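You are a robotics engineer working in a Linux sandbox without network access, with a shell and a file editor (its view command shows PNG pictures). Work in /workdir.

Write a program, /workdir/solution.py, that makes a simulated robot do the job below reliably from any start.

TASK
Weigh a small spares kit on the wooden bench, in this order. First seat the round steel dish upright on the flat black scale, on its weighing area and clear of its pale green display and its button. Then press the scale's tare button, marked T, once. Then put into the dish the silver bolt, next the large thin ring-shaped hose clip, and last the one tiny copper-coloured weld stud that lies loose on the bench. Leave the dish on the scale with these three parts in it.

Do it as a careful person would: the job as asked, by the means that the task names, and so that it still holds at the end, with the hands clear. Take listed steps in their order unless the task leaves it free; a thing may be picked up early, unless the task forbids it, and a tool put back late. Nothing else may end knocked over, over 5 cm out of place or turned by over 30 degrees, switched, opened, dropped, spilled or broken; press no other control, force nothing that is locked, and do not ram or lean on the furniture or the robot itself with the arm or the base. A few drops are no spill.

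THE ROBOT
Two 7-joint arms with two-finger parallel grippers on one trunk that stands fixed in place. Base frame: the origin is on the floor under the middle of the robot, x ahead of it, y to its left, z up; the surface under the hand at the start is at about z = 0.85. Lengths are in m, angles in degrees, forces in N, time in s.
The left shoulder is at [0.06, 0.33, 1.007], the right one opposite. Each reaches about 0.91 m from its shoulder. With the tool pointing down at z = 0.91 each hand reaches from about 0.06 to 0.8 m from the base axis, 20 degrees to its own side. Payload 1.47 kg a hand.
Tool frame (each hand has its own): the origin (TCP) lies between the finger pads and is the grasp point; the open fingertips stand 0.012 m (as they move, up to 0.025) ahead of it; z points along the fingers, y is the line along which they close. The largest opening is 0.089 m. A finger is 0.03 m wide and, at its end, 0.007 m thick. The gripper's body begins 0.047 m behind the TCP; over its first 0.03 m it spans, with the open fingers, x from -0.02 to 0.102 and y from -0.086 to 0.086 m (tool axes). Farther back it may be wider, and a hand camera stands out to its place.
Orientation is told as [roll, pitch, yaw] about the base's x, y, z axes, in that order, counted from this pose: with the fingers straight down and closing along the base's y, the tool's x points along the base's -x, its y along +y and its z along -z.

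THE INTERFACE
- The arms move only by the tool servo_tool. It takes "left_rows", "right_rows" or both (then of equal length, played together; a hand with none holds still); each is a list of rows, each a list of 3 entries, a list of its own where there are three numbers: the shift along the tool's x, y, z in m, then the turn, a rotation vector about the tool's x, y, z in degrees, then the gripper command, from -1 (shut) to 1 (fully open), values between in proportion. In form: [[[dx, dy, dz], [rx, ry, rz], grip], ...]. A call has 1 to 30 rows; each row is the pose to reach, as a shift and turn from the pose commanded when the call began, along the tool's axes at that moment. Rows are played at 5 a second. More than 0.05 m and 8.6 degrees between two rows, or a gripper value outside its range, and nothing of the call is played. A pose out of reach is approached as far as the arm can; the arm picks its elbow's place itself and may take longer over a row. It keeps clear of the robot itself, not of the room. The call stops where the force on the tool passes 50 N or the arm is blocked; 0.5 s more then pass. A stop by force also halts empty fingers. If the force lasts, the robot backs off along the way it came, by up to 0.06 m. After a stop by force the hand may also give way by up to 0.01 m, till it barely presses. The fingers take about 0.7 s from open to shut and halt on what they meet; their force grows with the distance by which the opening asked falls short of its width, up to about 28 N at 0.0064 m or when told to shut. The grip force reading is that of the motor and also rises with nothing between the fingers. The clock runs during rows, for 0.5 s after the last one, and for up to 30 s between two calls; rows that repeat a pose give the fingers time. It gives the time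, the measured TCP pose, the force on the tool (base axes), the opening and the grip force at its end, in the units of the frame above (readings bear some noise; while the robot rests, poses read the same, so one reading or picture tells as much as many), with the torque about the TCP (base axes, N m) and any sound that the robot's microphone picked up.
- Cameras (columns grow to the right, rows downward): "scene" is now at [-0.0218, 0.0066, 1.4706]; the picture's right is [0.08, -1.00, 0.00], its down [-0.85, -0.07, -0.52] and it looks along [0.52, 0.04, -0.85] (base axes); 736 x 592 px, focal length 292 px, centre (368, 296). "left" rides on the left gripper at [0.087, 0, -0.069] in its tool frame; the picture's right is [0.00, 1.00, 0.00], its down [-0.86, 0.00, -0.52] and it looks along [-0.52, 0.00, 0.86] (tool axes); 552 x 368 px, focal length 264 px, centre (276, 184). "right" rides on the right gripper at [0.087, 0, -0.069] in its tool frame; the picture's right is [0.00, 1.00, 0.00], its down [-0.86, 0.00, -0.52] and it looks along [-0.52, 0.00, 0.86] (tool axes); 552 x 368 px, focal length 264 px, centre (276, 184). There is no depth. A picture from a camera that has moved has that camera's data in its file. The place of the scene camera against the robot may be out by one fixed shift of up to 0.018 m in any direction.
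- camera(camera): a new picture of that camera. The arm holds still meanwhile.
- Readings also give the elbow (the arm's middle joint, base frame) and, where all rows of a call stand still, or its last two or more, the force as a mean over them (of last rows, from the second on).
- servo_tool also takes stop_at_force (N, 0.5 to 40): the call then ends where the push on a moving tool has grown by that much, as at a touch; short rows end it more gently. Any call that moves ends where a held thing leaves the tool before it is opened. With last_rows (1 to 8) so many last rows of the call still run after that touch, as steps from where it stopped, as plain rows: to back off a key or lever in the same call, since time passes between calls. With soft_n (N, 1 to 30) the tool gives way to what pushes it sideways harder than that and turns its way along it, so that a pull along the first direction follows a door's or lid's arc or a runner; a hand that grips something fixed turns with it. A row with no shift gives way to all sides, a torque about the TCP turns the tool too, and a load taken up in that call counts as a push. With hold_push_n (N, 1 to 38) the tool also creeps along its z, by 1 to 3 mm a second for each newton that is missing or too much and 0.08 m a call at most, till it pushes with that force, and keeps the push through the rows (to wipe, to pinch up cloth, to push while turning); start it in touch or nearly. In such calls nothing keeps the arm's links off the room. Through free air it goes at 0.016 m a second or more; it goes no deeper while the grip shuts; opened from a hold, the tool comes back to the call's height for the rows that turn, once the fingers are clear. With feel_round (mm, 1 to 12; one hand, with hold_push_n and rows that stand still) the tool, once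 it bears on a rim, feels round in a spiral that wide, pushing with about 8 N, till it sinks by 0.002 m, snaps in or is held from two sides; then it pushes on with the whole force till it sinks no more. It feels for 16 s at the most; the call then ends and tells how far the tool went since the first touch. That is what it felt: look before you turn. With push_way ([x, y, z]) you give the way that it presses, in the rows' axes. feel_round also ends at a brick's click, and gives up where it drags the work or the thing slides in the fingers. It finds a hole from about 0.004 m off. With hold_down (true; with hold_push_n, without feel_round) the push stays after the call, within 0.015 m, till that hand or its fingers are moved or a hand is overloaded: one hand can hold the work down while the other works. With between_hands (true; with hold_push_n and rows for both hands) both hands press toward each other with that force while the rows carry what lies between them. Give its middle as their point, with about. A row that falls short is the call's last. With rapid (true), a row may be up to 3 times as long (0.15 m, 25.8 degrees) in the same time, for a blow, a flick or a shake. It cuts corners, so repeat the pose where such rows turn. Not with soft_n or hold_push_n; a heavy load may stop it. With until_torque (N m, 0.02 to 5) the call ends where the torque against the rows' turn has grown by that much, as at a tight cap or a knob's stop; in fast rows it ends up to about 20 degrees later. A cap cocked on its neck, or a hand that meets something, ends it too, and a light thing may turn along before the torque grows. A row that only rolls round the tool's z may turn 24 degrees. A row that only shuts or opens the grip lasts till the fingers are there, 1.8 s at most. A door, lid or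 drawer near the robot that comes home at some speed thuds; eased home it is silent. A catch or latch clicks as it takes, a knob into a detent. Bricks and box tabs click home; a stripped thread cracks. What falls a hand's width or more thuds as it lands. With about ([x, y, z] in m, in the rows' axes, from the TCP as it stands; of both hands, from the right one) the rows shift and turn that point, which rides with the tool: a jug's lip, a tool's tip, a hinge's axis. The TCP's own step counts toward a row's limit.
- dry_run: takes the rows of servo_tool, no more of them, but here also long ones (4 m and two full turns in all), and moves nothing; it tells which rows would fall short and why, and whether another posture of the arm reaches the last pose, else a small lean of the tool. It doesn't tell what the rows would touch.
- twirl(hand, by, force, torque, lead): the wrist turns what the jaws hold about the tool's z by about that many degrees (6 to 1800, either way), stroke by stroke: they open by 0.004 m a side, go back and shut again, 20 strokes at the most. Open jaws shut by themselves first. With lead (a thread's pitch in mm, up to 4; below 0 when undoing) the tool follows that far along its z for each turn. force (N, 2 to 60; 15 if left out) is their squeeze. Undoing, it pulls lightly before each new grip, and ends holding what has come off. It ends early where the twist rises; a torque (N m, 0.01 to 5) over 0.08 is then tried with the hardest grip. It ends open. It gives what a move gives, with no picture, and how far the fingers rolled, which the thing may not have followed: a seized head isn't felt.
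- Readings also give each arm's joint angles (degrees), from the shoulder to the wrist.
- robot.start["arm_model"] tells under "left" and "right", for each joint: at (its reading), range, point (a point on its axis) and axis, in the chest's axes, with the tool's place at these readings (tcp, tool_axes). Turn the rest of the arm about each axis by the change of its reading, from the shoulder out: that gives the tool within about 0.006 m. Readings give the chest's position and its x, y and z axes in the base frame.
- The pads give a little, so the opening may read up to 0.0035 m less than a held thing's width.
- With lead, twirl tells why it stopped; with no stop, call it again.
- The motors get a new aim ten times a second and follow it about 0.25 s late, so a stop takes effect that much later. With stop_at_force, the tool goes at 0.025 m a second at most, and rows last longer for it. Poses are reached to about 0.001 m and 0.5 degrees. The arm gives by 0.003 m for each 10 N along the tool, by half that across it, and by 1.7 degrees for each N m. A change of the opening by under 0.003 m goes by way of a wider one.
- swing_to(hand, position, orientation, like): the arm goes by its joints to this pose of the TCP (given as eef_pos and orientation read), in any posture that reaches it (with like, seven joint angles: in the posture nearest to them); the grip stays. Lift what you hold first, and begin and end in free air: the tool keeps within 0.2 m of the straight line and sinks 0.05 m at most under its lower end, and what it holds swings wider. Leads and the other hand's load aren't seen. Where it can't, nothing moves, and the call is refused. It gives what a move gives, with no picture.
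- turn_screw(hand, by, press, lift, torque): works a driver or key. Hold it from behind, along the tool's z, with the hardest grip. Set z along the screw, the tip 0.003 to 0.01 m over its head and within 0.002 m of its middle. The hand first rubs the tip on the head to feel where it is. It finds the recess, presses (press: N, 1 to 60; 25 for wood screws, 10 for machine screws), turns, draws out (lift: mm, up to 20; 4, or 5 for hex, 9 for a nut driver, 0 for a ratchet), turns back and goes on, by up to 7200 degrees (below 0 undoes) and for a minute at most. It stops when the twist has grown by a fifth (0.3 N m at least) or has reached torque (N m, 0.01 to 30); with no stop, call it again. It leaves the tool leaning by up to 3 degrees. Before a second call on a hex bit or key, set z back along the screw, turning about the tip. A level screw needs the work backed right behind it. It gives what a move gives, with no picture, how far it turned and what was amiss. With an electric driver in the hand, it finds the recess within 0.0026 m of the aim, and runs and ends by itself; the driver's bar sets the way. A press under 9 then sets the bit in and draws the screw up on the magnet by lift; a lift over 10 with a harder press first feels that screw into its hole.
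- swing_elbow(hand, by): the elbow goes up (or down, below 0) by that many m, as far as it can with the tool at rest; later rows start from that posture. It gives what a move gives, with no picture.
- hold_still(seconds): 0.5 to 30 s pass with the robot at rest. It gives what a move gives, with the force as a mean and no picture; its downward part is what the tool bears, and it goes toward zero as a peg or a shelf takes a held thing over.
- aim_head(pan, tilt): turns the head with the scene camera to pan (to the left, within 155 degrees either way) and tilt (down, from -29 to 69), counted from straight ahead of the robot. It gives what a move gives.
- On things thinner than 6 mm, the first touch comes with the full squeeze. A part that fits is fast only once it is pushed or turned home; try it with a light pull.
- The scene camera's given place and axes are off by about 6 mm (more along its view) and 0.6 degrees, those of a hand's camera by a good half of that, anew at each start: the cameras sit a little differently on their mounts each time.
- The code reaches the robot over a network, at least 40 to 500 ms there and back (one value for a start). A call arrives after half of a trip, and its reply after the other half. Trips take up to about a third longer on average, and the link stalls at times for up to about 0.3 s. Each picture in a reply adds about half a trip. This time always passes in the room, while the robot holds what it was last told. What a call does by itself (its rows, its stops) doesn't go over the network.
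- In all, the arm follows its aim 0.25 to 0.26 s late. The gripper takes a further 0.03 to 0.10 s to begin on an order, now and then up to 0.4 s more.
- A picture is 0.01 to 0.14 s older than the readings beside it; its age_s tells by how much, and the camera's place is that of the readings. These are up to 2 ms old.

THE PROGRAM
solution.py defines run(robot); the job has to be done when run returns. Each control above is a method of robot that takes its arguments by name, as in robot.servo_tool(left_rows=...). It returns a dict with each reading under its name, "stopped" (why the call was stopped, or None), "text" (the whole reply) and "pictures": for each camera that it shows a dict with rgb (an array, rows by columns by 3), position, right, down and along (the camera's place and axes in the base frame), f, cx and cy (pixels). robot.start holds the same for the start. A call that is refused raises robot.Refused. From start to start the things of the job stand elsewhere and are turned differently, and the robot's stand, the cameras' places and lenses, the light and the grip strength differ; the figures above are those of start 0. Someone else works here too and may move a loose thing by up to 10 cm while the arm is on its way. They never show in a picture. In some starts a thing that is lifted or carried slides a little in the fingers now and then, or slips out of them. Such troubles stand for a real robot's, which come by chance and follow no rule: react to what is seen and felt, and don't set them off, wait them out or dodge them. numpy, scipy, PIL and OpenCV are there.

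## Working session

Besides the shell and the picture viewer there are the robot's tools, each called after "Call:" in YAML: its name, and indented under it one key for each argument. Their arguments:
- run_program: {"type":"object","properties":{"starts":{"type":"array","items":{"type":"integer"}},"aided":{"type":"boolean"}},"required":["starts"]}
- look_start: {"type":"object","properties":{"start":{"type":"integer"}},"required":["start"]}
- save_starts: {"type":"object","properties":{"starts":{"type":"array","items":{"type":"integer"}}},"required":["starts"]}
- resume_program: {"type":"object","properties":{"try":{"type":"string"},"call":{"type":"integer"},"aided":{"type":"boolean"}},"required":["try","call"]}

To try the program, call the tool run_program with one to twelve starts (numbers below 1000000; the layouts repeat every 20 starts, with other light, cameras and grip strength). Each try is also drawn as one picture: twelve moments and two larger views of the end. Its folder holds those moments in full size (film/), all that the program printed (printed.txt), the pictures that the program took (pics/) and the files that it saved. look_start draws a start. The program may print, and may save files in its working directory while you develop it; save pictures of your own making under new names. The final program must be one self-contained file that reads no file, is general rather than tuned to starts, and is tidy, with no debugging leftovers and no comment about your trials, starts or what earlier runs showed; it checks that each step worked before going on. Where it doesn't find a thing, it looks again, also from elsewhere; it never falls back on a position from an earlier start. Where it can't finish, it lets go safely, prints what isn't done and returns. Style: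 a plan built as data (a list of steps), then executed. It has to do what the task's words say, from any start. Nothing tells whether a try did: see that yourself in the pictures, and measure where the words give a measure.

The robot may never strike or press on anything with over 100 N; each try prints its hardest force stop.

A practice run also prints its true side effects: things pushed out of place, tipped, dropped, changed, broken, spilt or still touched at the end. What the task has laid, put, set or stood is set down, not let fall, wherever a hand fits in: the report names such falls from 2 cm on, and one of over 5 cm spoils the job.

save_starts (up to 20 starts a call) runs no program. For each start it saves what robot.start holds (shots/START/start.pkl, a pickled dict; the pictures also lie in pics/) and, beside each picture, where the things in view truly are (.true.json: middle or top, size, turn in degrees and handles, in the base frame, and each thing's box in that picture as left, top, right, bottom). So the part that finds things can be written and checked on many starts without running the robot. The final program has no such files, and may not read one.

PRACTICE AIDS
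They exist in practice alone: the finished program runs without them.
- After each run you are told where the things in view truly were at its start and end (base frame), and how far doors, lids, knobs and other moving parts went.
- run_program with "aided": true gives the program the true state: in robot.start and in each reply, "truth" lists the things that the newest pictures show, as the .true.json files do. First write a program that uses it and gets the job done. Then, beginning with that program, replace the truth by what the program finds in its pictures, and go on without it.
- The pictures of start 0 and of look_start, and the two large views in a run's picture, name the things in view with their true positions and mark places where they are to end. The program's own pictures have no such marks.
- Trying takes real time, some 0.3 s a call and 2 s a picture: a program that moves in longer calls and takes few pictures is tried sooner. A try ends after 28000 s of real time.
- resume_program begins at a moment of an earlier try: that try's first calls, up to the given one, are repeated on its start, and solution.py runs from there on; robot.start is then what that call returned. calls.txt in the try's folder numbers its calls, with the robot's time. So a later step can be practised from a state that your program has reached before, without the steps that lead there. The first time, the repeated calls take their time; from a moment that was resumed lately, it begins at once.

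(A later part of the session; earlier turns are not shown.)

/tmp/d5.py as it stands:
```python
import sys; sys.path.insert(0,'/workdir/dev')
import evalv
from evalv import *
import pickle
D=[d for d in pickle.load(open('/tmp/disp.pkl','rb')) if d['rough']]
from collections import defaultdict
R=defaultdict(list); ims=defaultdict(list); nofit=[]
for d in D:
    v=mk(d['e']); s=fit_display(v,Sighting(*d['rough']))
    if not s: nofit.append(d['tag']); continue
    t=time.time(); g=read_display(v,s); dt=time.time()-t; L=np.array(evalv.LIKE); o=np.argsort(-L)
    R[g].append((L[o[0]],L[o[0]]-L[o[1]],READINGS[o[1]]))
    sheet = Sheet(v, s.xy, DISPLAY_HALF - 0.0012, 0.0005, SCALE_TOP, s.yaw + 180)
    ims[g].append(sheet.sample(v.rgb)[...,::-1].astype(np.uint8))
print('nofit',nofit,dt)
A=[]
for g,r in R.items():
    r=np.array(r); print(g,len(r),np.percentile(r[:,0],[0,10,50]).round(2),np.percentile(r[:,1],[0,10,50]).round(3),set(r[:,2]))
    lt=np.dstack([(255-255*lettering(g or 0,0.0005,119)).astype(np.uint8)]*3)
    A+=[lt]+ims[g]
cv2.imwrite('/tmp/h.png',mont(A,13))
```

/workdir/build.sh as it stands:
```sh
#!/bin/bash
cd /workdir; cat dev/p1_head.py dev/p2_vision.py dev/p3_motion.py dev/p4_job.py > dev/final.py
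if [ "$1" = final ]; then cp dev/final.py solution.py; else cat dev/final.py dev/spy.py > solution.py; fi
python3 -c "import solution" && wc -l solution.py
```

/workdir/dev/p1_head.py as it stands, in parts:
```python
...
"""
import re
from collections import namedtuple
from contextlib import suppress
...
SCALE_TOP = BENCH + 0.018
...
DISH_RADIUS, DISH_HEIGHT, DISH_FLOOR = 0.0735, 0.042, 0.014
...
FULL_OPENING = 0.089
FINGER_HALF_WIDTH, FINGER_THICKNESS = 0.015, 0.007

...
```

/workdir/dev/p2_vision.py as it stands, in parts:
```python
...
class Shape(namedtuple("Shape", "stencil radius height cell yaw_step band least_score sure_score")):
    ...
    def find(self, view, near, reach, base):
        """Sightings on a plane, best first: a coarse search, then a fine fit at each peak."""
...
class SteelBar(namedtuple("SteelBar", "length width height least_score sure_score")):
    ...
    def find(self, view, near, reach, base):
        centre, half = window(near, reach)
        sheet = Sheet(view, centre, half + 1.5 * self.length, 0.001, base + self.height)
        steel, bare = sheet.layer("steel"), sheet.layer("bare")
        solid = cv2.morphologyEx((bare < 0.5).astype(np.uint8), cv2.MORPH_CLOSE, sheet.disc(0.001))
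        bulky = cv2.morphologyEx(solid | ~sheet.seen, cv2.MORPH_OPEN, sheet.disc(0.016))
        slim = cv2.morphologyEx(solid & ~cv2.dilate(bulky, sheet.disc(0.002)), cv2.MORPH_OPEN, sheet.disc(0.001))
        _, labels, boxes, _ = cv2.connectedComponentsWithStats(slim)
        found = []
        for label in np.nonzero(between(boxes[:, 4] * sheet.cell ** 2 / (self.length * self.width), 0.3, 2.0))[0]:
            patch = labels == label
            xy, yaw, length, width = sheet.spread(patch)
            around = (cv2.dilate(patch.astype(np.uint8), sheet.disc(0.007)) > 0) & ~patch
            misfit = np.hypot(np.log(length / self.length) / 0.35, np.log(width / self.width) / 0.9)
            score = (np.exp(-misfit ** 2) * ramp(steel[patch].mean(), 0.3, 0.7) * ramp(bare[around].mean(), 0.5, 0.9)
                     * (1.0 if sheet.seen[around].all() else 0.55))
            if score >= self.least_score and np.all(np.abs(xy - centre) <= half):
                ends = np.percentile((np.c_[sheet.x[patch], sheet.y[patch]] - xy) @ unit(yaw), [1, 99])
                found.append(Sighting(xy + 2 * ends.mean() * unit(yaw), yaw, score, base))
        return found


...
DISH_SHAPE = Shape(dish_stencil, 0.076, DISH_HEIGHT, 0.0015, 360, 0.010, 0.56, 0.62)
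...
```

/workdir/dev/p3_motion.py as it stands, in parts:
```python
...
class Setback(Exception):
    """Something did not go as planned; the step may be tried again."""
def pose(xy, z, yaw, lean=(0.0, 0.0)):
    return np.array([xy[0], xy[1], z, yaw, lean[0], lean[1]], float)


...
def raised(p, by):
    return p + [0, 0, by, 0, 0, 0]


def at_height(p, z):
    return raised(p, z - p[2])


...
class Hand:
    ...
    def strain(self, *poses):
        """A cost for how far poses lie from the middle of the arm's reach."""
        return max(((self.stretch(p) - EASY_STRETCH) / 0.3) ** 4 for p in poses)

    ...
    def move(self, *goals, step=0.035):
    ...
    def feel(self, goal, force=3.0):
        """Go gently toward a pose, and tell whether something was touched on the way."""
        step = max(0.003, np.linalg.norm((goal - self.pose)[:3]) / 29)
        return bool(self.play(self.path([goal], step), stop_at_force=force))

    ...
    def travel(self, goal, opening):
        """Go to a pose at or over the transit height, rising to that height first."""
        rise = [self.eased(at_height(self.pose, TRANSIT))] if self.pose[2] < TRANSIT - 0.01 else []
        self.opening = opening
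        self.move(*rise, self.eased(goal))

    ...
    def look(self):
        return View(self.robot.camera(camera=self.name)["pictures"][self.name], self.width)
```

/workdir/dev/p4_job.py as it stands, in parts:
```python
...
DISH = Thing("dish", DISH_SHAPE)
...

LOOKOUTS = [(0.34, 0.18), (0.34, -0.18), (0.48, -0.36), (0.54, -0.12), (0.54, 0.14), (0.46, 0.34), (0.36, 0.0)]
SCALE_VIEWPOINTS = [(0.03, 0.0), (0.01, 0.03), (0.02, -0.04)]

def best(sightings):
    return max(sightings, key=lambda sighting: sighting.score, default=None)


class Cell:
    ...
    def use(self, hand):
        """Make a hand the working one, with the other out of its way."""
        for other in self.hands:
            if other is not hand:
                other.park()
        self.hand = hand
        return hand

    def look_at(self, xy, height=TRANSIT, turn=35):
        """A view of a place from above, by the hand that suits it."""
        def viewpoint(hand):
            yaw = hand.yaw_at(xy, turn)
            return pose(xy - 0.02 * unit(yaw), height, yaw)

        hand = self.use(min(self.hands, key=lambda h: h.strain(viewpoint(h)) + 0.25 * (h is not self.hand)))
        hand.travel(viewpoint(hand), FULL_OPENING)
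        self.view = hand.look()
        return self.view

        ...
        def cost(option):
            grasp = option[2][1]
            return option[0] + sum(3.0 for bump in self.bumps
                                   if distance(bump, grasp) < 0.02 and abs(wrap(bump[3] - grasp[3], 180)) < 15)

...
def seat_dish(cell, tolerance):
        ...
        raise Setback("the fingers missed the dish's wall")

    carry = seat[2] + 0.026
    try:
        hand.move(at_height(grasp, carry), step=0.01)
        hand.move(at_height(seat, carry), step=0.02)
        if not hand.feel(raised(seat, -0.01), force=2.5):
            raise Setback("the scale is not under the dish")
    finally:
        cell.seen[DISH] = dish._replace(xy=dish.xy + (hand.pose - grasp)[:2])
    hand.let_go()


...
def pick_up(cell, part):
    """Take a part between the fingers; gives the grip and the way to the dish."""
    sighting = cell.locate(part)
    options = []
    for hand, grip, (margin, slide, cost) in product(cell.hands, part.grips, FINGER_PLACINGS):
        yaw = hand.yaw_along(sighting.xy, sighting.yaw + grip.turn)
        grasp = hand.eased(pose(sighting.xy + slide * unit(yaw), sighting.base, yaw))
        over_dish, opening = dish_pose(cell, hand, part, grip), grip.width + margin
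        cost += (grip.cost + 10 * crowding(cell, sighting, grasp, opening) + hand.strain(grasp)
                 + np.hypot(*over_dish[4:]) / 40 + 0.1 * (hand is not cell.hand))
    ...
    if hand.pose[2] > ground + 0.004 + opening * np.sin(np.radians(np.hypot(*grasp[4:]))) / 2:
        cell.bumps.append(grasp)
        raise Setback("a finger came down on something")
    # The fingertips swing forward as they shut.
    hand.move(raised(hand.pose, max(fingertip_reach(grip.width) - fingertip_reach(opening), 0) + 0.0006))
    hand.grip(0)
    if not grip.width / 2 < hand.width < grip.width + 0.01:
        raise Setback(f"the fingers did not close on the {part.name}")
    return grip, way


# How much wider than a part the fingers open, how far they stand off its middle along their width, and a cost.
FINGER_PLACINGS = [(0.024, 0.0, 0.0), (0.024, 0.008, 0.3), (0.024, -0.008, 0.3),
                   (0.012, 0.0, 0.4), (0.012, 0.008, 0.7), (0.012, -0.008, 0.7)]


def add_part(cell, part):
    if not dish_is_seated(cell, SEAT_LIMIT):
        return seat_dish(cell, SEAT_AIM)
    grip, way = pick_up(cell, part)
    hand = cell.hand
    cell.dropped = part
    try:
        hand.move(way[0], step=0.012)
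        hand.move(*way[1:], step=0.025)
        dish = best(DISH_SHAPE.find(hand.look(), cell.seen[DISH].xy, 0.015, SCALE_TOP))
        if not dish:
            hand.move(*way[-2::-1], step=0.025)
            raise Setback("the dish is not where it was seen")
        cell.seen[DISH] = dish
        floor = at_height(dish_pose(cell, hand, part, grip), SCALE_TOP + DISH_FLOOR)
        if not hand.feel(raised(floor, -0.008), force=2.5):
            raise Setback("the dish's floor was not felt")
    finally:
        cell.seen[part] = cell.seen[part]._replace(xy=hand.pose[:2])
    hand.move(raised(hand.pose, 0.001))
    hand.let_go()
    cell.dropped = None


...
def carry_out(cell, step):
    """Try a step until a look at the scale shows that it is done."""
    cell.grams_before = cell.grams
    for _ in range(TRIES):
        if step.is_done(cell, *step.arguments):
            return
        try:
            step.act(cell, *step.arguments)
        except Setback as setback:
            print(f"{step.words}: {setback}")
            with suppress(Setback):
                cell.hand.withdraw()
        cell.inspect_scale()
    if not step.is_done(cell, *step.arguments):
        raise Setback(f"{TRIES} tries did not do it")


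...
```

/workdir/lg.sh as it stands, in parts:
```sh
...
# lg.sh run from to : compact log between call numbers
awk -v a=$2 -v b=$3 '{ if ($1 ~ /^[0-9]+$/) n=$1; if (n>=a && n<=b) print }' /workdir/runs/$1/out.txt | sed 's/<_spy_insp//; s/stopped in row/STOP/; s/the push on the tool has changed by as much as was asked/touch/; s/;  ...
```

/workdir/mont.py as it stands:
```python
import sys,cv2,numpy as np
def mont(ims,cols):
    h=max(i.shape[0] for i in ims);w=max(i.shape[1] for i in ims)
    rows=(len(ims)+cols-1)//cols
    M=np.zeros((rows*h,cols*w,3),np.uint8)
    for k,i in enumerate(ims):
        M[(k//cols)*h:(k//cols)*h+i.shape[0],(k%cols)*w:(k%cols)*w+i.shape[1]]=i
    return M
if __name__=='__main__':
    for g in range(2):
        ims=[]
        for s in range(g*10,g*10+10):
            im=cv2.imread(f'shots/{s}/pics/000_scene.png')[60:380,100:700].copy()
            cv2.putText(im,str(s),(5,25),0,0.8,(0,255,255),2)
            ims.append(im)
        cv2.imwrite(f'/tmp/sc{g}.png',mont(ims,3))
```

```bash
cd /workdir && python3 - <<'E'
s=open('dev/p2_vision.py').read()
s=s.replace('''                ends = np.percentile(''','''                # A head draws the patch's middle its way; the place to hold lies as far to the other side.
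                ends = np.percentile(''')
open('dev/p2_vision.py','w').write(s)
s=open('dev/p1_head.py').read()
s=s.replace("FINGER_HALF_WIDTH, FINGER_THICKNESS = 0.015, 0.007","FINGER_HALF_WIDTH = 0.015").replace("import re\n","")
open('dev/p1_head.py','w').write(s)
s=open('dev/p4_job.py').read()
fp='''# How much wider than a part the fingers open, how far they stand off its middle along their width, and a cost.
FINGER_PLACINGS = [(0.024, 0.0, 0.0), (0.024, 0.008, 0.3), (0.024, -0.008, 0.3),
                   (0.012, 0.0, 0.4), (0.012, 0.008, 0.7), (0.012, -0.008, 0.7)]
'''
s=s.replace(fp+"\n\n","")
s=s.replace("LOOKOUTS = [",fp+"\nLOOKOUTS = [")
old=s[s.index("        dish = best(DISH_SHAPE.find(hand.look(), cell.seen[DISH].xy, 0.015"):s.index("    finally:\n        cell.seen[part]")]
s=s.replace(old,'''        floor = at_height(way[-1], SCALE_TOP + DISH_FLOOR)
        if not hand.feel(raised(floor, -0.008), force=2.5) or hand.pose[2] > floor[2] + 0.022:
            hand.move(*way[::-1], step=0.025)
            raise Setback("the dish's floor is not where it was seen")
''')
s=s.replace("    grip, way = pick_up(cell, part)","    way = pick_up(cell, part)").replace("    return grip, way\n","    return way\n").replace("gives the grip and the way to the dish","gives the way to the dish")
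s=s.replace('''        hand = self.use(min(self.hands, key=lambda h: h.strain(viewpoint(h)) + 0.25 * (h is not self.hand)))
        hand.travel(viewpoint(hand), FULL_OPENING)
        self.view = hand.look()
''','''        with suppress(Setback):
            hand = self.use(min(self.hands, key=lambda h: h.strain(viewpoint(h)) + 0.25 * (h is not self.hand)))
            hand.travel(viewpoint(hand), FULL_OPENING)
        self.view = self.hand.look()
''')
s=s.replace('''"""A view of a place from above, by the hand that suits it."""''','''"""A view of a place from above, by the hand that suits it, from as near as that hand gets."""''')
open('dev/p4_job.py','w').write(s)
E
python3 /tmp/d5.py 2>&1 | tail -3; ./build.sh
```

```text
    t=time.time(); g=read_display(v,s); dt=time.time()-t; L=np.array(evalv.LIKE); o=np.argsort(-L)
                                                                     ^^^^^^^^^^
AttributeError: module 'evalv' has no attribute 'LIKE'
978 solution.py
```

Call:
run_program:
  starts: [12,13,14,15,16,17,18,19]
  aided: true

```text
start 12: the program ran to its end; ended at 184 s after 87 calls; force stops 0; side effects: none; picture: runs/009_start12/film.png
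truly, at the start (base frame, m): steel parts dish middle [0.635, 0.197, 0.871], turned -89.0 degrees; parts scale pan top [0.668, 0.018, 0.868], turned -90.0 degrees; parts scale tare button middle [0.564, -0.037, 0.869], slid to -0.0 (shut 0.0, open 0.002); bolt middle [0.33, 0.181, 0.859], turned -107.0 degrees; parts dish top [0.635, 0.197, 0.864], turned -89.0 degrees; hose clip middle [0.39, -0.043, 0.856], turned 112.0 degrees; weld stud middle [0.394, 0.124, 0.853], turned -142.0 degrees; parts scale middle [0.65, 0.018, 0.859], turned -90.0 degrees; cross screwdriver middle [0.72, -0.182, 0.865], turned 2.0 degrees; spanner middle [0.72, -0.132, 0.854], turned 0.0 degrees
truly, at the end (base frame, m): steel parts dish middle [0.673, 0.022, 0.889], turned -86.0 degrees; parts scale pan top [0.668, 0.018, 0.868], turned -90.0 degrees; parts scale tare button middle [0.564, -0.037, 0.869], slid to -0.0 (shut 0.0, open 0.002); bolt middle [0.644, 0.022, 0.891], turned -91.0 degrees; parts dish top [0.673, 0.022, 0.882], turned -86.0 degrees; hose clip middle [0.69, 0.032, 0.888], turned 91.0 degrees; weld stud middle [0.672, -0.009, 0.885], turned -121.0 degrees; marker pen middle [0.585, -0.54, 0.859], turned -87.0 degrees; sample jug middle [0.68, 0.418, 0.922], turned -70.0 degrees
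truly, parts that move: parts scale tare button slides from 0 (shut) to 2 (open) mm: -0 at the start, -0 to -0 on the way, -0 at the end
 ['leave the dish on the scale; the scale reads 62 g'] 17

start 13: the program ran to its end; ended at 225 s after 98 calls; force stops 0; side effects: none; picture: runs/009_start13/film.png
truly, at the start (base frame, m): steel parts dish middle [0.504, 0.063, 0.871], turned -178.0 degrees; parts scale pan top [0.512, -0.14, 0.868], turned -90.0 degrees; parts scale tare button middle [0.408, -0.195, 0.869], slid to -0.0 (shut 0.0, open 0.002); bolt middle [0.306, 0.03, 0.859], turned -138.0 degrees; parts dish top [0.504, 0.063, 0.864], turned -178.0 degrees; hose clip middle [0.306, -0.186, 0.856], turned -173.0 degrees; weld stud middle [0.298, -0.437, 0.853], turned 98.0 degrees; cross screwdriver middle [0.564, -0.34, 0.865], turned 2.0 degrees; sample jug middle [0.524, 0.26, 0.922], turned -70.0 degrees; parts scale middle [0.494, -0.14, 0.859], turned -90.0 degrees; spanner middle [0.564, -0.29, 0.854], turned 0.0 degrees; nut middle [0.634, 0.03, 0.854], turned -80.0 degrees; washer middle [0.664, 0.08, 0.851], turned -90.0 degrees
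truly, at the end (base frame, m): steel parts dish middle [0.513, -0.137, 0.889], turned -178.0 degrees; parts scale pan top [0.512, -0.14, 0.868], turned -90.0 degrees; parts scale tare button middle [0.408, -0.195, 0.869], slid to -0.0 (shut 0.0, open 0.002); bolt middle [0.485, -0.137, 0.891], turned -91.0 degrees; parts dish top [0.513, -0.137, 0.882], turned -178.0 degrees; hose clip middle [0.536, -0.12, 0.888], turned 137.0 degrees; sample jug middle [0.524, 0.26, 0.922], turned -70.0 degrees; cross screwdriver middle [0.564, -0.34, 0.865], turned 2.0 degrees; marker pen middle [0.535, -0.64, 0.859], turned -87.0 degrees; spanner middle [0.564, -0.29, 0.854], turned 0.0 degrees; spare feed rail middle [0.694, -0.52, 0.861], turned -90.0 degrees; parts scale middle [0.494, -0.14, 0.859], turned -90.0 degrees
truly, parts that move: parts scale tare button slides from 0 (shut) to 2 (open) mm: -0 at the start, -0 to -0 on the way, -0 at the end
ose clip into the dish:the hose clip is not where it was seen ['leave the dish on the scale; the scale reads 62 g'] 21

start 14: the program ran to its end; ended at 218 s after 105 calls; force stops 0; side effects: none; picture: runs/009_start14/film.png
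truly, at the start (base frame, m): steel parts dish middle [0.502, 0.18, 0.871], turned -90.0 degrees; parts scale pan top [0.54, -0.04, 0.868], turned -90.0 degrees; parts scale tare button middle [0.436, -0.095, 0.869], slid to -0.0 (shut 0.0, open 0.002); bolt middle [0.346, 0.196, 0.859], turned 170.0 degrees; parts dish top [0.502, 0.18, 0.864], turned -90.0 degrees; hose clip middle [0.342, 0.089, 0.856], turned 111.0 degrees; weld stud middle [0.383, -0.047, 0.853], turned 116.0 degrees; parts scale middle [0.522, -0.04, 0.859], turned -90.0 degrees; spanner middle [0.592, -0.19, 0.854], turned 0.0 degrees; cross screwdriver middle [0.592, -0.24, 0.865], turned 2.0 degrees; sample jug middle [0.552, 0.36, 0.922], turned -70.0 degrees; nut middle [0.662, 0.13, 0.854], turned -80.0 degrees; washer middle [0.692, 0.18, 0.851], turned -90.0 degrees
truly, at the end (base frame, m): steel parts dish middle [0.543, -0.039, 0.889], turned -89.0 degrees; parts scale pan top [0.54, -0.04, 0.868], turned -90.0 degrees; parts scale tare button middle [0.436, -0.095, 0.869], slid to -0.0 (shut 0.0, open 0.002); bolt middle [0.519, -0.036, 0.891], turned 87.0 degrees; parts dish top [0.543, -0.039, 0.882], turned -89.0 degrees; hose clip middle [0.567, -0.025, 0.888], turned 100.0 degrees; weld stud middle [0.549, -0.073, 0.885], turned 61.0 degrees; sample jug middle [0.552, 0.36, 0.922], turned -70.0 degrees; marker pen middle [0.585, -0.54, 0.859], turned -87.0 degrees; cross screwdriver middle [0.592, -0.24, 0.865], turned 2.0 degrees; spare feed rail middle [0.722, -0.42, 0.861], turned -90.0 degrees; spanner middle [0.592, -0.19, 0.854], turned 0.0 degrees
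truly, parts that move: parts scale tare button slides from 0 (shut) to 2 (open) mm: -0 at the start, -0 to -0 on the way, -0 at the end
 ['leave the dish on the scale; the scale reads 62 g'] 25

start 15: the program ran to its end; ended at 228 s after 98 calls; force stops 0; side effects: none; picture: runs/009_start15/film.png
truly, at the start (base frame, m): steel parts dish middle [0.632, 0.057, 0.871], turned -166.0 degrees; parts scale pan top [0.668, -0.137, 0.868], turned -90.0 degrees; parts scale tare button middle [0.564, -0.192, 0.869], slid to -0.0 (shut 0.0, open 0.002); bolt middle [0.329, 0.168, 0.859], turned 166.0 degrees; parts dish top [0.632, 0.057, 0.864], turned -166.0 degrees; hose clip middle [0.352, -0.147, 0.856], turned 151.0 degrees; weld stud middle [0.388, -0.359, 0.853], turned -44.0 degrees; parts scale middle [0.65, -0.137, 0.859], turned -90.0 degrees; sample jug middle [0.68, 0.263, 0.922], turned -70.0 degrees; cross screwdriver middle [0.72, -0.337, 0.865], turned 2.0 degrees; spanner middle [0.72, -0.287, 0.854], turned 0.0 degrees
truly, at the end (base frame, m): steel parts dish middle [0.669, -0.137, 0.889], turned -165.0 degrees; parts scale pan top [0.668, -0.137, 0.868], turned -90.0 degrees; bolt middle [0.643, -0.138, 0.891], turned 88.0 degrees; parts dish top [0.669, -0.137, 0.882], turned -165.0 degrees; hose clip middle [0.68, -0.123, 0.888], turned -116.0 degrees; marker pen middle [0.585, -0.59, 0.859], turned -87.0 degrees; sample jug middle [0.68, 0.263, 0.922], turned -70.0 degrees; cross screwdriver middle [0.72, -0.337, 0.865], turned 2.0 degrees; spanner middle [0.72, -0.287, 0.854], turned 0.0 degrees
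truly, parts that move: parts scale tare button slides from 0 (shut) to 2 (open) mm: -0 at the start, -0 to -0 on the way, -0 at the end
 ['leave the dish on the scale; the scale reads 62 g'] 21

start 16: the program ran to its end; ended at 311 s after 165 calls; force stops 0; side effects: none; picture: runs/009_start16/film.png
truly, at the start (base frame, m): steel parts dish middle [0.6, 0.13, 0.871], turned -90.0 degrees; parts scale pan top [0.638, -0.09, 0.868], turned -90.0 degrees; parts scale tare button middle [0.534, -0.145, 0.869], slid to -0.0 (shut 0.0, open 0.002); bolt middle [0.432, 0.071, 0.859], turned -91.0 degrees; parts dish top [0.6, 0.13, 0.864], turned -90.0 degrees; hose clip middle [0.367, 0.04, 0.856], turned -53.0 degrees; weld stud middle [0.323, -0.341, 0.853], turned -101.0 degrees; parts scale middle [0.62, -0.09, 0.859], turned -90.0 degrees; sample jug middle [0.65, 0.31, 0.922], turned -70.0 degrees; cross screwdriver middle [0.69, -0.29, 0.865], turned 2.0 degrees; spanner middle [0.69, -0.24, 0.854], turned 0.0 degrees
truly, at the end (base frame, m): steel parts dish middle [0.636, -0.086, 0.889], turned -88.0 degrees; parts scale pan top [0.638, -0.09, 0.868], turned -90.0 degrees; parts scale tare button middle [0.534, -0.145, 0.869], slid to -0.0 (shut 0.0, open 0.002); bolt middle [0.605, -0.092, 0.888], turned -92.0 degrees; parts dish top [0.636, -0.086, 0.882], turned -88.0 degrees; hose clip middle [0.651, -0.076, 0.888], turned 65.0 degrees; weld stud middle [0.64, -0.122, 0.885], turned -61.0 degrees; sample jug middle [0.65, 0.31, 0.922], turned -70.0 degrees; marker pen middle [0.585, -0.59, 0.859], turned -87.0 degrees; cross screwdriver middle [0.69, -0.29, 0.865], turned 2.0 degrees; spanner middle [0.69, -0.24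, 0.854], turned 0.0 degrees
truly, parts that move: parts scale tare button slides from 0 (shut) to 2 (open) mm: -0 at the start, -0 to -0 on the way, -0 at the end
the bolt into the dish:it slipped out of the fingers ['leave the dish on the scale; the scale reads 62 g'] 47

start 17: the program ran to its end; ended at 261 s after 131 calls; force stops 0; side effects: none; picture: runs/009_start17/film.png
truly, at the start (base frame, m): steel parts dish middle [0.498, 0.161, 0.871], turned 171.0 degrees; parts scale pan top [0.601, -0.04, 0.868], turned -90.0 degrees; parts scale tare button middle [0.497, -0.095, 0.869], slid to -0.0 (shut 0.0, open 0.002); bolt middle [0.344, 0.163, 0.859], turned 54.0 degrees; parts dish top [0.498, 0.161, 0.864], turned 171.0 degrees; hose clip middle [0.384, -0.201, 0.856], turned 149.0 degrees; weld stud middle [0.352, -0.12, 0.853], turned 147.0 degrees; parts scale middle [0.583, -0.04, 0.859], turned -90.0 degrees; sample jug middle [0.613, 0.36, 0.922], turned -70.0 degrees; cross screwdriver middle [0.653, -0.24, 0.865], turned 2.0 degrees; spanner middle [0.653, -0.19, 0.854], turned 0.0 degrees; nut middle [0.723, 0.13, 0.854], turned -80.0 degrees
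truly, at the end (base frame, m): steel parts dish middle [0.604, -0.04, 0.889], turned -180.0 degrees; parts scale pan top [0.601, -0.04, 0.868], turned -90.0 degrees; parts scale tare button middle [0.497, -0.095, 0.869], slid to -0.0 (shut 0.0, open 0.002); bolt middle [0.576, -0.046, 0.888], turned 93.0 degrees; parts dish top [0.604, -0.04, 0.882], turned -180.0 degrees; hose clip middle [0.617, -0.025, 0.888], turned -110.0 degrees; sample jug middle [0.613, 0.36, 0.922], turned -70.0 degrees; marker pen middle [0.585, -0.54, 0.859], turned -87.0 degrees; cross screwdriver middle [0.653, -0.24, 0.865], turned 2.0 degrees; spanner middle [0.653, -0.19, 0.854], turned 0.0 degrees; spare feed rail middle [0.783, -0.42, 0.861], turned -90.0 degrees
truly, parts that move: parts scale tare button slides from 0 (shut) to 2 (open) mm: -0 at the start, -0 to -0 on the way, -0 at the end
 the dish on the scale:the dish is not where it was seen | the bolt into the dish:it slipped out of the fingers ['leave the dish on the scale; the scale reads 62 g'] 28

start 18: the program ran to its end; ended at 186 s after 88 calls; force stops 0; side effects: none; picture: runs/009_start18/film.png
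truly, at the start (base frame, m): steel parts dish middle [0.369, 0.171, 0.871], turned -107.0 degrees; parts scale pan top [0.602, -0.09, 0.868], turned -90.0 degrees; parts scale tare button middle [0.498, -0.145, 0.869], slid to -0.0 (shut 0.0, open 0.002); bolt middle [0.387, 0.027, 0.859], turned 169.0 degrees; parts dish top [0.369, 0.171, 0.864], turned -107.0 degrees; hose clip middle [0.43, -0.076, 0.856], turned -1.0 degrees; weld stud middle [0.447, -0.158, 0.853], turned -136.0 degrees; parts scale middle [0.584, -0.09, 0.859], turned -90.0 degrees; sample jug middle [0.614, 0.31, 0.922], turned -70.0 degrees; cross screwdriver middle [0.654, -0.29, 0.865], turned 2.0 degrees; spanner middle [0.654, -0.24, 0.854], turned 0.0 degrees; nut middle [0.724, 0.08, 0.854], turned -80.0 degrees; washer middle [0.754, 0.13, 0.851], turned -90.0 degrees
truly, at the end (base frame, m): steel parts dish middle [0.598, -0.091, 0.889], turned -106.0 degrees; parts scale pan top [0.602, -0.09, 0.868], turned -90.0 degrees; parts scale tare button middle [0.498, -0.145, 0.869], slid to -0.0 (shut 0.0, open 0.002); bolt middle [0.569, -0.097, 0.891], turned 89.0 degrees; parts dish top [0.598, -0.091, 0.882], turned -106.0 degrees; hose clip middle [0.611, -0.088, 0.888], turned 69.0 degrees; sample jug middle [0.614, 0.31, 0.922], turned -70.0 degrees; marker pen middle [0.585, -0.59, 0.859], turned -87.0 degrees; cross screwdriver middle [0.654, -0.29, 0.865], turned 2.0 degrees; spanner middle [0.654, -0.24, 0.854], turned 0.0 degrees
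truly, parts that move: parts scale tare button slides from 0 (shut) to 2 (open) mm: -0 at the start, -0 to -0 on the way, -0 at the end
 ['leave the dish on the scale; the scale reads 62 g'] 17

start 19: the program ran to its end; ended at 250 s after 100 calls; force stops 0; side effects: none; picture: runs/009_start19/film.png
truly, at the start (base frame, m): steel parts dish middle [0.61, 0.155, 0.871], turned -79.0 degrees; parts scale pan top [0.601, -0.04, 0.868], turned -90.0 degrees; parts scale tare button middle [0.497, -0.095, 0.869], slid to -0.0 (shut 0.0, open 0.002); bolt middle [0.405, 0.137, 0.859], turned 113.0 degrees; parts dish top [0.61, 0.155, 0.864], turned -79.0 degrees; hose clip middle [0.363, -0.127, 0.856], turned 102.0 degrees; weld stud middle [0.348, -0.178, 0.853], turned 43.0 degrees; parts scale middle [0.583, -0.04, 0.859], turned -90.0 degrees; cross screwdriver middle [0.653, -0.24, 0.865], turned 2.0 degrees; spanner middle [0.653, -0.19, 0.854], turned 0.0 degrees; sample jug middle [0.613, 0.36, 0.922], turned -70.0 degrees
truly, at the end (base frame, m): steel parts dish middle [0.604, -0.044, 0.889], turned -77.0 degrees; parts scale pan top [0.601, -0.04, 0.868], turned -90.0 degrees; parts scale tare button middle [0.497, -0.095, 0.869], slid to -0.0 (shut 0.0, open 0.002); bolt middle [0.581, -0.044, 0.891], turned 88.0 degrees; parts dish top [0.604, -0.044, 0.882], turned -77.0 degrees; hose clip middle [0.629, -0.036, 0.888], turned 113.0 degrees; weld stud middle [0.611, -0.082, 0.885], turned 121.0 degrees; sample jug middle [0.613, 0.36, 0.922], turned -70.0 degrees; marker pen middle [0.585, -0.54, 0.859], turned -87.0 degrees; cross screwdriver middle [0.653, -0.24, 0.865], turned 2.0 degrees; spanner middle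 [0.653, -0.19, 0.854], turned 0.0 degrees
truly, parts that move: parts scale tare button slides from 0 (shut) to 2 (open) mm: -0 at the start, -0 to -0 on the way, -0 at the end
the bolt into the dish:the bolt is not where it was seen ['leave the dish on the scale; the scale reads 62 g'] 21
```

```bash
cd /workdir && cat > last.py <<'E'
import sys,glob,cv2
from mont import mont
ims=[]
for r in sorted(glob.glob(f'runs/{sys.argv[1]}_*'),key=lambda r:int(r.split('start')[1])):
    f=sorted(glob.glob(r+'/pics/*.png'))[-1]; im=cv2.imread(f)[60:340,126:426].copy(); im=cv2.resize(cv2.rotate(im,cv2.ROTATE_180),None,fx=1.25,fy=1.25)
    cv2.putText(im,r.split('_')[1],(5,20),0,0.6,(0,255,255),2); ims.append(im)
cv2.imwrite('/tmp/h.png',mont(ims,4))
E
python3 last.py 009; grep -n "slipped" runs/009_start1[67]/out.txt; grep -B12 -A60 "slipped" runs/009_start16/out.txt | grep -v " pic " | cut -c1-200 | sed 's/<_spy_insp//'
```

```text
runs/009_start16/out.txt:70:put the bolt into the dish: it slipped out of the fingers
runs/009_start17/out.txt:109:put the bolt into the dish: it slipped out of the fingers
39 86.3 right move<travel<pick_up:bolt [0.4289, 0.073, 1.0451] [0, 0, -92] w 0.0341 gf 0.0 F [0.2, 0.0, -0.9] [72, 15, -29, 88, 7, 79, -45]
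40 92.9 right feel<descend<pick_up:bolt [0.4266, 0.0719, 0.9091] [0, 0, -92] w 0.0341 gf 0.0 F [0.0, 0.4, -0.1] [71, 19, -26, 105, 9, 58, -47]
     find bolt 0.02 [([0.432, 0.07], 89, 0.51, 0.85)]
42 93.9 right move<pick_up<add_part:bolt [0.4321, 0.0735, 0.8992] [0, 0, -92] w 0.0341 gf 0.1 F [0.8, 1.3, -0.1] [72, 21, -28, 104, 12, 58, -49]
43 96.5 right feel<pick_up<add_part:bolt [0.4326, 0.0723, 0.8748] [0, 0, -92] w 0.0341 gf 0.0 F [0.5, -0.6, 0.7] [71, 23, -27, 106, 13, 55, -49] stopped in row 10 (right hand): the force on the tool c
44 97.3 right move<pick_up<add_part:bolt [0.4325, 0.0722, 0.8753] [0, 0, -92] w 0.0341 gf 0.1 F [-0.2, 0.2, 0.1] [72, 23, -27, 106, 12, 55, -49]
45 98.5 right grip<pick_up<add_part:bolt [0.4327, 0.0723, 0.8761] [0, 0, -92] w 0.0095 gf 27.8 F [0.0, 0.5, 0.6] [71, 23, -27, 106, 12, 55, -49]
     truth 46 bolt [0.432, 0.071, 0.859] -> [0.427, 0.071, 0.898] -93.0 1
46 99.8 right move<add_part:bolt [0.4275, 0.0725, 0.915] [0, 0, -92] w 0.0095 gf 28.3 F [-0.3, 0.1, -0.9] [72, 19, -27, 104, 10, 60, -47]
     truth 47 bolt [0.427, 0.071, 0.898] -> [0.59, 0.025, 0.856] -117.0 120
47 102.5 right move<add_part:bolt [0.5978, -0.0164, 0.9466] [0, 0, -90] w 0.0001 gf 22.4 F [-0.4, 0.0, 0.6] [50, 34, -27, 77, 15, 73, -68] stopped in row 11 (right hand): the held thing left the tool;
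put the bolt into the dish: it slipped out of the fingers
48 103.7 right move<let_go<withdraw [0.5983, -0.0157, 0.9963] [0, 0, -90] w 0.0001 gf 22.9 F [-0.3, 0.0, 0.0] [48, 33, -27, 69, 14, 80, -67]
49 106.9 right move<travel<look_at [0.5404, -0.0833, 1.0424] [0, 0, -9] w 0.0888 gf 0.1 F [-1.0, 0.3, 0.1] [43, 12, -18, 90, 4, 78, -147]
     find scale 0.03 [([0.531, -0.087], 1, 0.9, 0.85)]
     SCALE [ 0.531  -0.0871] 0.2 0 g offset 0.0048 0.88
     find bolt 0.32 [([0.588, 0.029], 64, 0.94, 0.85)]
51 110.4 right move<travel<look_at:bolt [0.5783, -0.0161, 1.042] [0, 0, -5] w 0.0888 gf 0.0 F [-1.0, -0.1, -0.3] [41, 28, -15, 67, 7, 86, -148]
     find bolt 0.14 [([0.588, 0.028], 64, 0.99, 0.85)]
53 111.7 right move<travel<look_at:bolt [0.5679, 0.0298, 1.0423] [0, 0, -1] w 0.0888 gf 0.2 F [0.3, 0.1, -0.4] [44, 33, -15, 60, 8, 88, -148]
     find bolt 0.14 [([0.587, 0.028], 64, 0.98, 0.85)]
56 117.5 right move<travel<pick_up:bolt [0.5894, 0.0334, 1.0427] [2, 3, -116] w 0.0339 gf 0.1 F [0.4, -0.8, 0.5] [53, 36, -32, 60, 18, 85, -38]
57 124.1 right feel<descend<pick_up:bolt [0.5895, 0.0357, 0.9094] [0, 0, -116] w 0.0339 gf 0.1 F [0.3, 0.1, 0.2] [55, 41, -31, 73, 21, 71, -41]
     find bolt 0.02 [([0.591, 0.024], 65, 0.5, 0.85)]
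59 125.1 right move<pick_up<add_part:bolt [0.5961, 0.0317, 0.8998] [0, 0, -116] w 0.0339 gf 0.1 F [-0.3, 0.1, 0.5] [54, 42, -30, 73, 21, 70, -41]
60 127.9 right feel<pick_up<add_part:bolt [0.5951, 0.0328, 0.8747] [0, 0, -116] w 0.0339 gf 0.1 F [-0.4, -0.5, 0.4] [54, 44, -30, 75, 22, 68, -41] stopped in row 11 (right hand): the force on the tool
61 128.7 right move<pick_up<add_part:bolt [0.5952, 0.0328, 0.8747] [0, 0, -116] w 0.0339 gf 0.0 F [0.4, -0.3, 0.7] [54, 44, -30, 75, 22, 68, -41]
62 129.9 right grip<pick_up<add_part:bolt [0.5952, 0.0328, 0.8752] [0, 0, -116] w 0.0196 gf 28.0 F [0.9, 0.4, 1.2] [54, 44, -30, 74, 22, 68, -41]
     truth 63 bolt [0.59, 0.025, 0.856] -> [0.586, 0.026, 0.928] -118.0 120
63 131.8 right move<add_part:bolt [0.5911, 0.0338, 0.9476] [0, 0, -116] w 0.0196 gf 28.0 F [-0.1, -0.9, 0.1] [53, 40, -30, 68, 19, 77, -39]
     truth 64 bolt [0.586, 0.026, 0.928] -> [0.604, -0.092, 0.93] -92.0 120
64 133.6 right move<add_part:bolt [0.6051, -0.0822, 0.9492] [0, 0, -90] w 0.0196 gf 28.3 F [-1.2, 0.4, 0.6] [47, 29, -30, 85, 15, 70, -75]
     truth 65 bolt [0.604, -0.092, 0.93] -> [0.605, -0.092, 0.888] -92.0 120
65 137.4 right feel<add_part:bolt [0.6055, -0.0831, 0.9072] [0, 0, -90] w 0.0196 gf 27.8 F [0.8, 0.4, 0.0] [46, 30, -28, 89, 16, 64, -75] stopped in row 16 (right hand): the force on the tool changed 
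66 138.2 right move<add_part:bolt [0.6053, -0.0832, 0.9079] [0, 0, -90] w 0.0196 gf 28.2 F [-0.3, 0.1, -0.1] [46, 30, -28, 89, 16, 64, -75]
67 139.2 right grip<let_go<add_part:bolt [0.6054, -0.0832, 0.9082] [0, 0, -89] w 0.0297 gf 0.0 F [0.3, 0.1, -0.4] [46, 30, -28, 89, 16, 64, -76]
68 140.3 right move<let_go<add_part:bolt [0.6051, -0.0822, 0.9568] [0, 0, -89] w 0.0297 gf 0.0 F [-0.2, -0.2, 0.4] [46, 28, -28, 84, 14, 71, -74]
69 143.9 right move<travel<look_at [0.5202, -0.0559, 1.0429] [0, 0, -6] w 0.0881 gf 0.0 F [0.6, 1.1, -0.1] [45, 12, -16, 91, 3, 78, -146]
     find scale 0.03 [([0.531, -0.087], 1, 0.95, 0.85)]
     SCALE [ 0.5307 -0.0872] 0.1 42 g offset 0.0069 0.89
Done: put the bolt into the dish; the scale reads 42 g
     find hose clip 0.32 [([0.373, 0.045], 220, 0.84, 0.85)]
     find hose clip 0.32 [([0.378, 0.046], 215, 0.9, 0.85), ([0.609, -0.294], 8, 0.66, 0.85)]
71 151.1 right move<travel<look_at:hose clip [0.3592, 0.0404, 1.0433] [0, 0, 15] w 0.0887 gf 0.2 F [-0.8, -0.1, -0.9] [56, -1, -4, 105, 0, 75, -143]
     find hose clip 0.14 [([0.364, 0.046], 222, 0.84, 0.85)]
74 159.3 right move<travel<pick_up:hose clip [0.3647, 0.0469, 1.0412] [0, 0, -130] w 0.0656 gf 0.2 F [-0.3, 0.0, 0.3] [53, 1, -2, 103, 0, 76, 1]
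75 160.1 right move<travel<pick_up:hose clip [0.3645, 0.0467, 1.0423] [0, 0, -137] w 0.0656 gf 0.1 F [-0.4, -1.0, -0.2] [52, 1, -2, 103, 0, 76, 8]
76 166.7 right feel<descend<pick_up:hose clip [0.3627, 0.0474, 0.9088] [0, 0, -138] w 0.0656 gf 0.1 F [0.1, 0.3, 0.3] [60, 6, -9, 119, 2, 54, 8]
     find hose clip 0.02 [([0.374, 0.046], 230, 0.88, 0.85)]
78 167.9 right move<pick_up<add_part:hose clip [0.37, 0.0404, 0.9] [0, 0, -138] w 0.0656 gf 0.0 F [-0.3, -0.1, 0.4] [59, 7, -9, 120, 2, 53, 6]
79 171.0 right feel<pick_up<add_part:hose clip [0.3698, 0.0421, 0.8699] [0, 0, -138] w 0.0656 gf 0.3 F [-0.6, -0.2, -0.2] [59, 10, -9, 122, 2, 48, 6] stopped in row 12 (right hand): the force on the t
80 171.8 right move<pick_up<add_part:hose clip [0.3696, 0.0415, 0.8739] [0, 0, -138] w 0.0656 gf 0.0 F [-0.1, -0.2, -0.4] [58, 9, -9, 122, 2, 49, 6]
81 173.3 right grip<pick_up<add_part:hose clip [0.3692, 0.0418, 0.8741] [0, 0, -138] w 0.0416 gf 27.6 F [0.1, -0.1, 0.2] [59, 9, -9, 122, 2, 49, 7]
     truth 82 hose clip [0.367, 0.04, 0.856] -> [0.361, 0.044, 0.897] -53.0 1
82 174.7 right move<add_part:hose clip [0.3641, 0.0454, 0.9152] [0, 0, -138] w 0.0416 gf 28.0 F [-0.3, -0.5, -0.2] [59, 6, -8, 119, 1, 56, 8]
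     truth 83 hose clip [0.361, 0.044, 0.897] -> [0.638, -0.052, 0.929] 64.0 0
83 179.3 right move<add_part:hose clip [0.6355, -0.0507, 0.9475] [0, 0, -20] w 0.0416 gf 27.9 F [-0.7, 0.5, -0.4] [26, 35, 0, 71, 0, 74, -134]
     truth 84 hose clip [0.638, -0.052, 0.929] -> [0.65, -0.076, 0.93] 64.0 1
84 180.2 right move<add_part:hose clip [0.6471, -0.0747, 0.9479] [0, 0, -20] w 0.0416 gf 27.8 F [0.1, -0.2, 0.6] [24, 36, 0, 70, 0, 74, -136]
     truth 85 hose clip [0.65, -0.076, 0.93] -> [0.652, -0.076, 0.888] 65.0 0
85 184.2 right feel<add_part:hose clip [0.6493, -0.0744, 0.9061] [0, 0, -20] w 0.0416 gf 27.5 F [1.1, 0.2, 0.7] [23, 37, 0, 74, 0, 68, -137] stopped in row 17 (right hand): the force on the tool chang
86 185.1 right move<add_part:hose clip [0.6482, -0.0742, 0.9071] [0, 0, -20] w 0.0416 gf 28.0 F [0.2, -1.1, 0.0] [23, 37, 0, 75, 0, 68, -137]
87 186.1 right grip<let_go<add_part:hose clip [0.6482, -0.0742, 0.9073] [0, 0, -20] w 0.0516 gf 0.0 F [-0.7, -0.1, -0.4] [23, 37, 0, 75, 0, 68, -137]
88 187.3 right move<let_go<add_part:hose clip [0.6474, -0.0757, 0.9556] [0, 0, -20] w 0.0516 gf 0.0 F [0.3, -0.7, 0.6] [23, 36, 1, 69, -1, 75, -136]
89 189.4 right move<travel<look_at [0.5331, -0.1228, 1.0448] [0, 0, -12] w 0.089 gf 0.0 F [-0.5, -0.1, -0.4] [20, 7, 4, 96, 0, 77, -143]
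```

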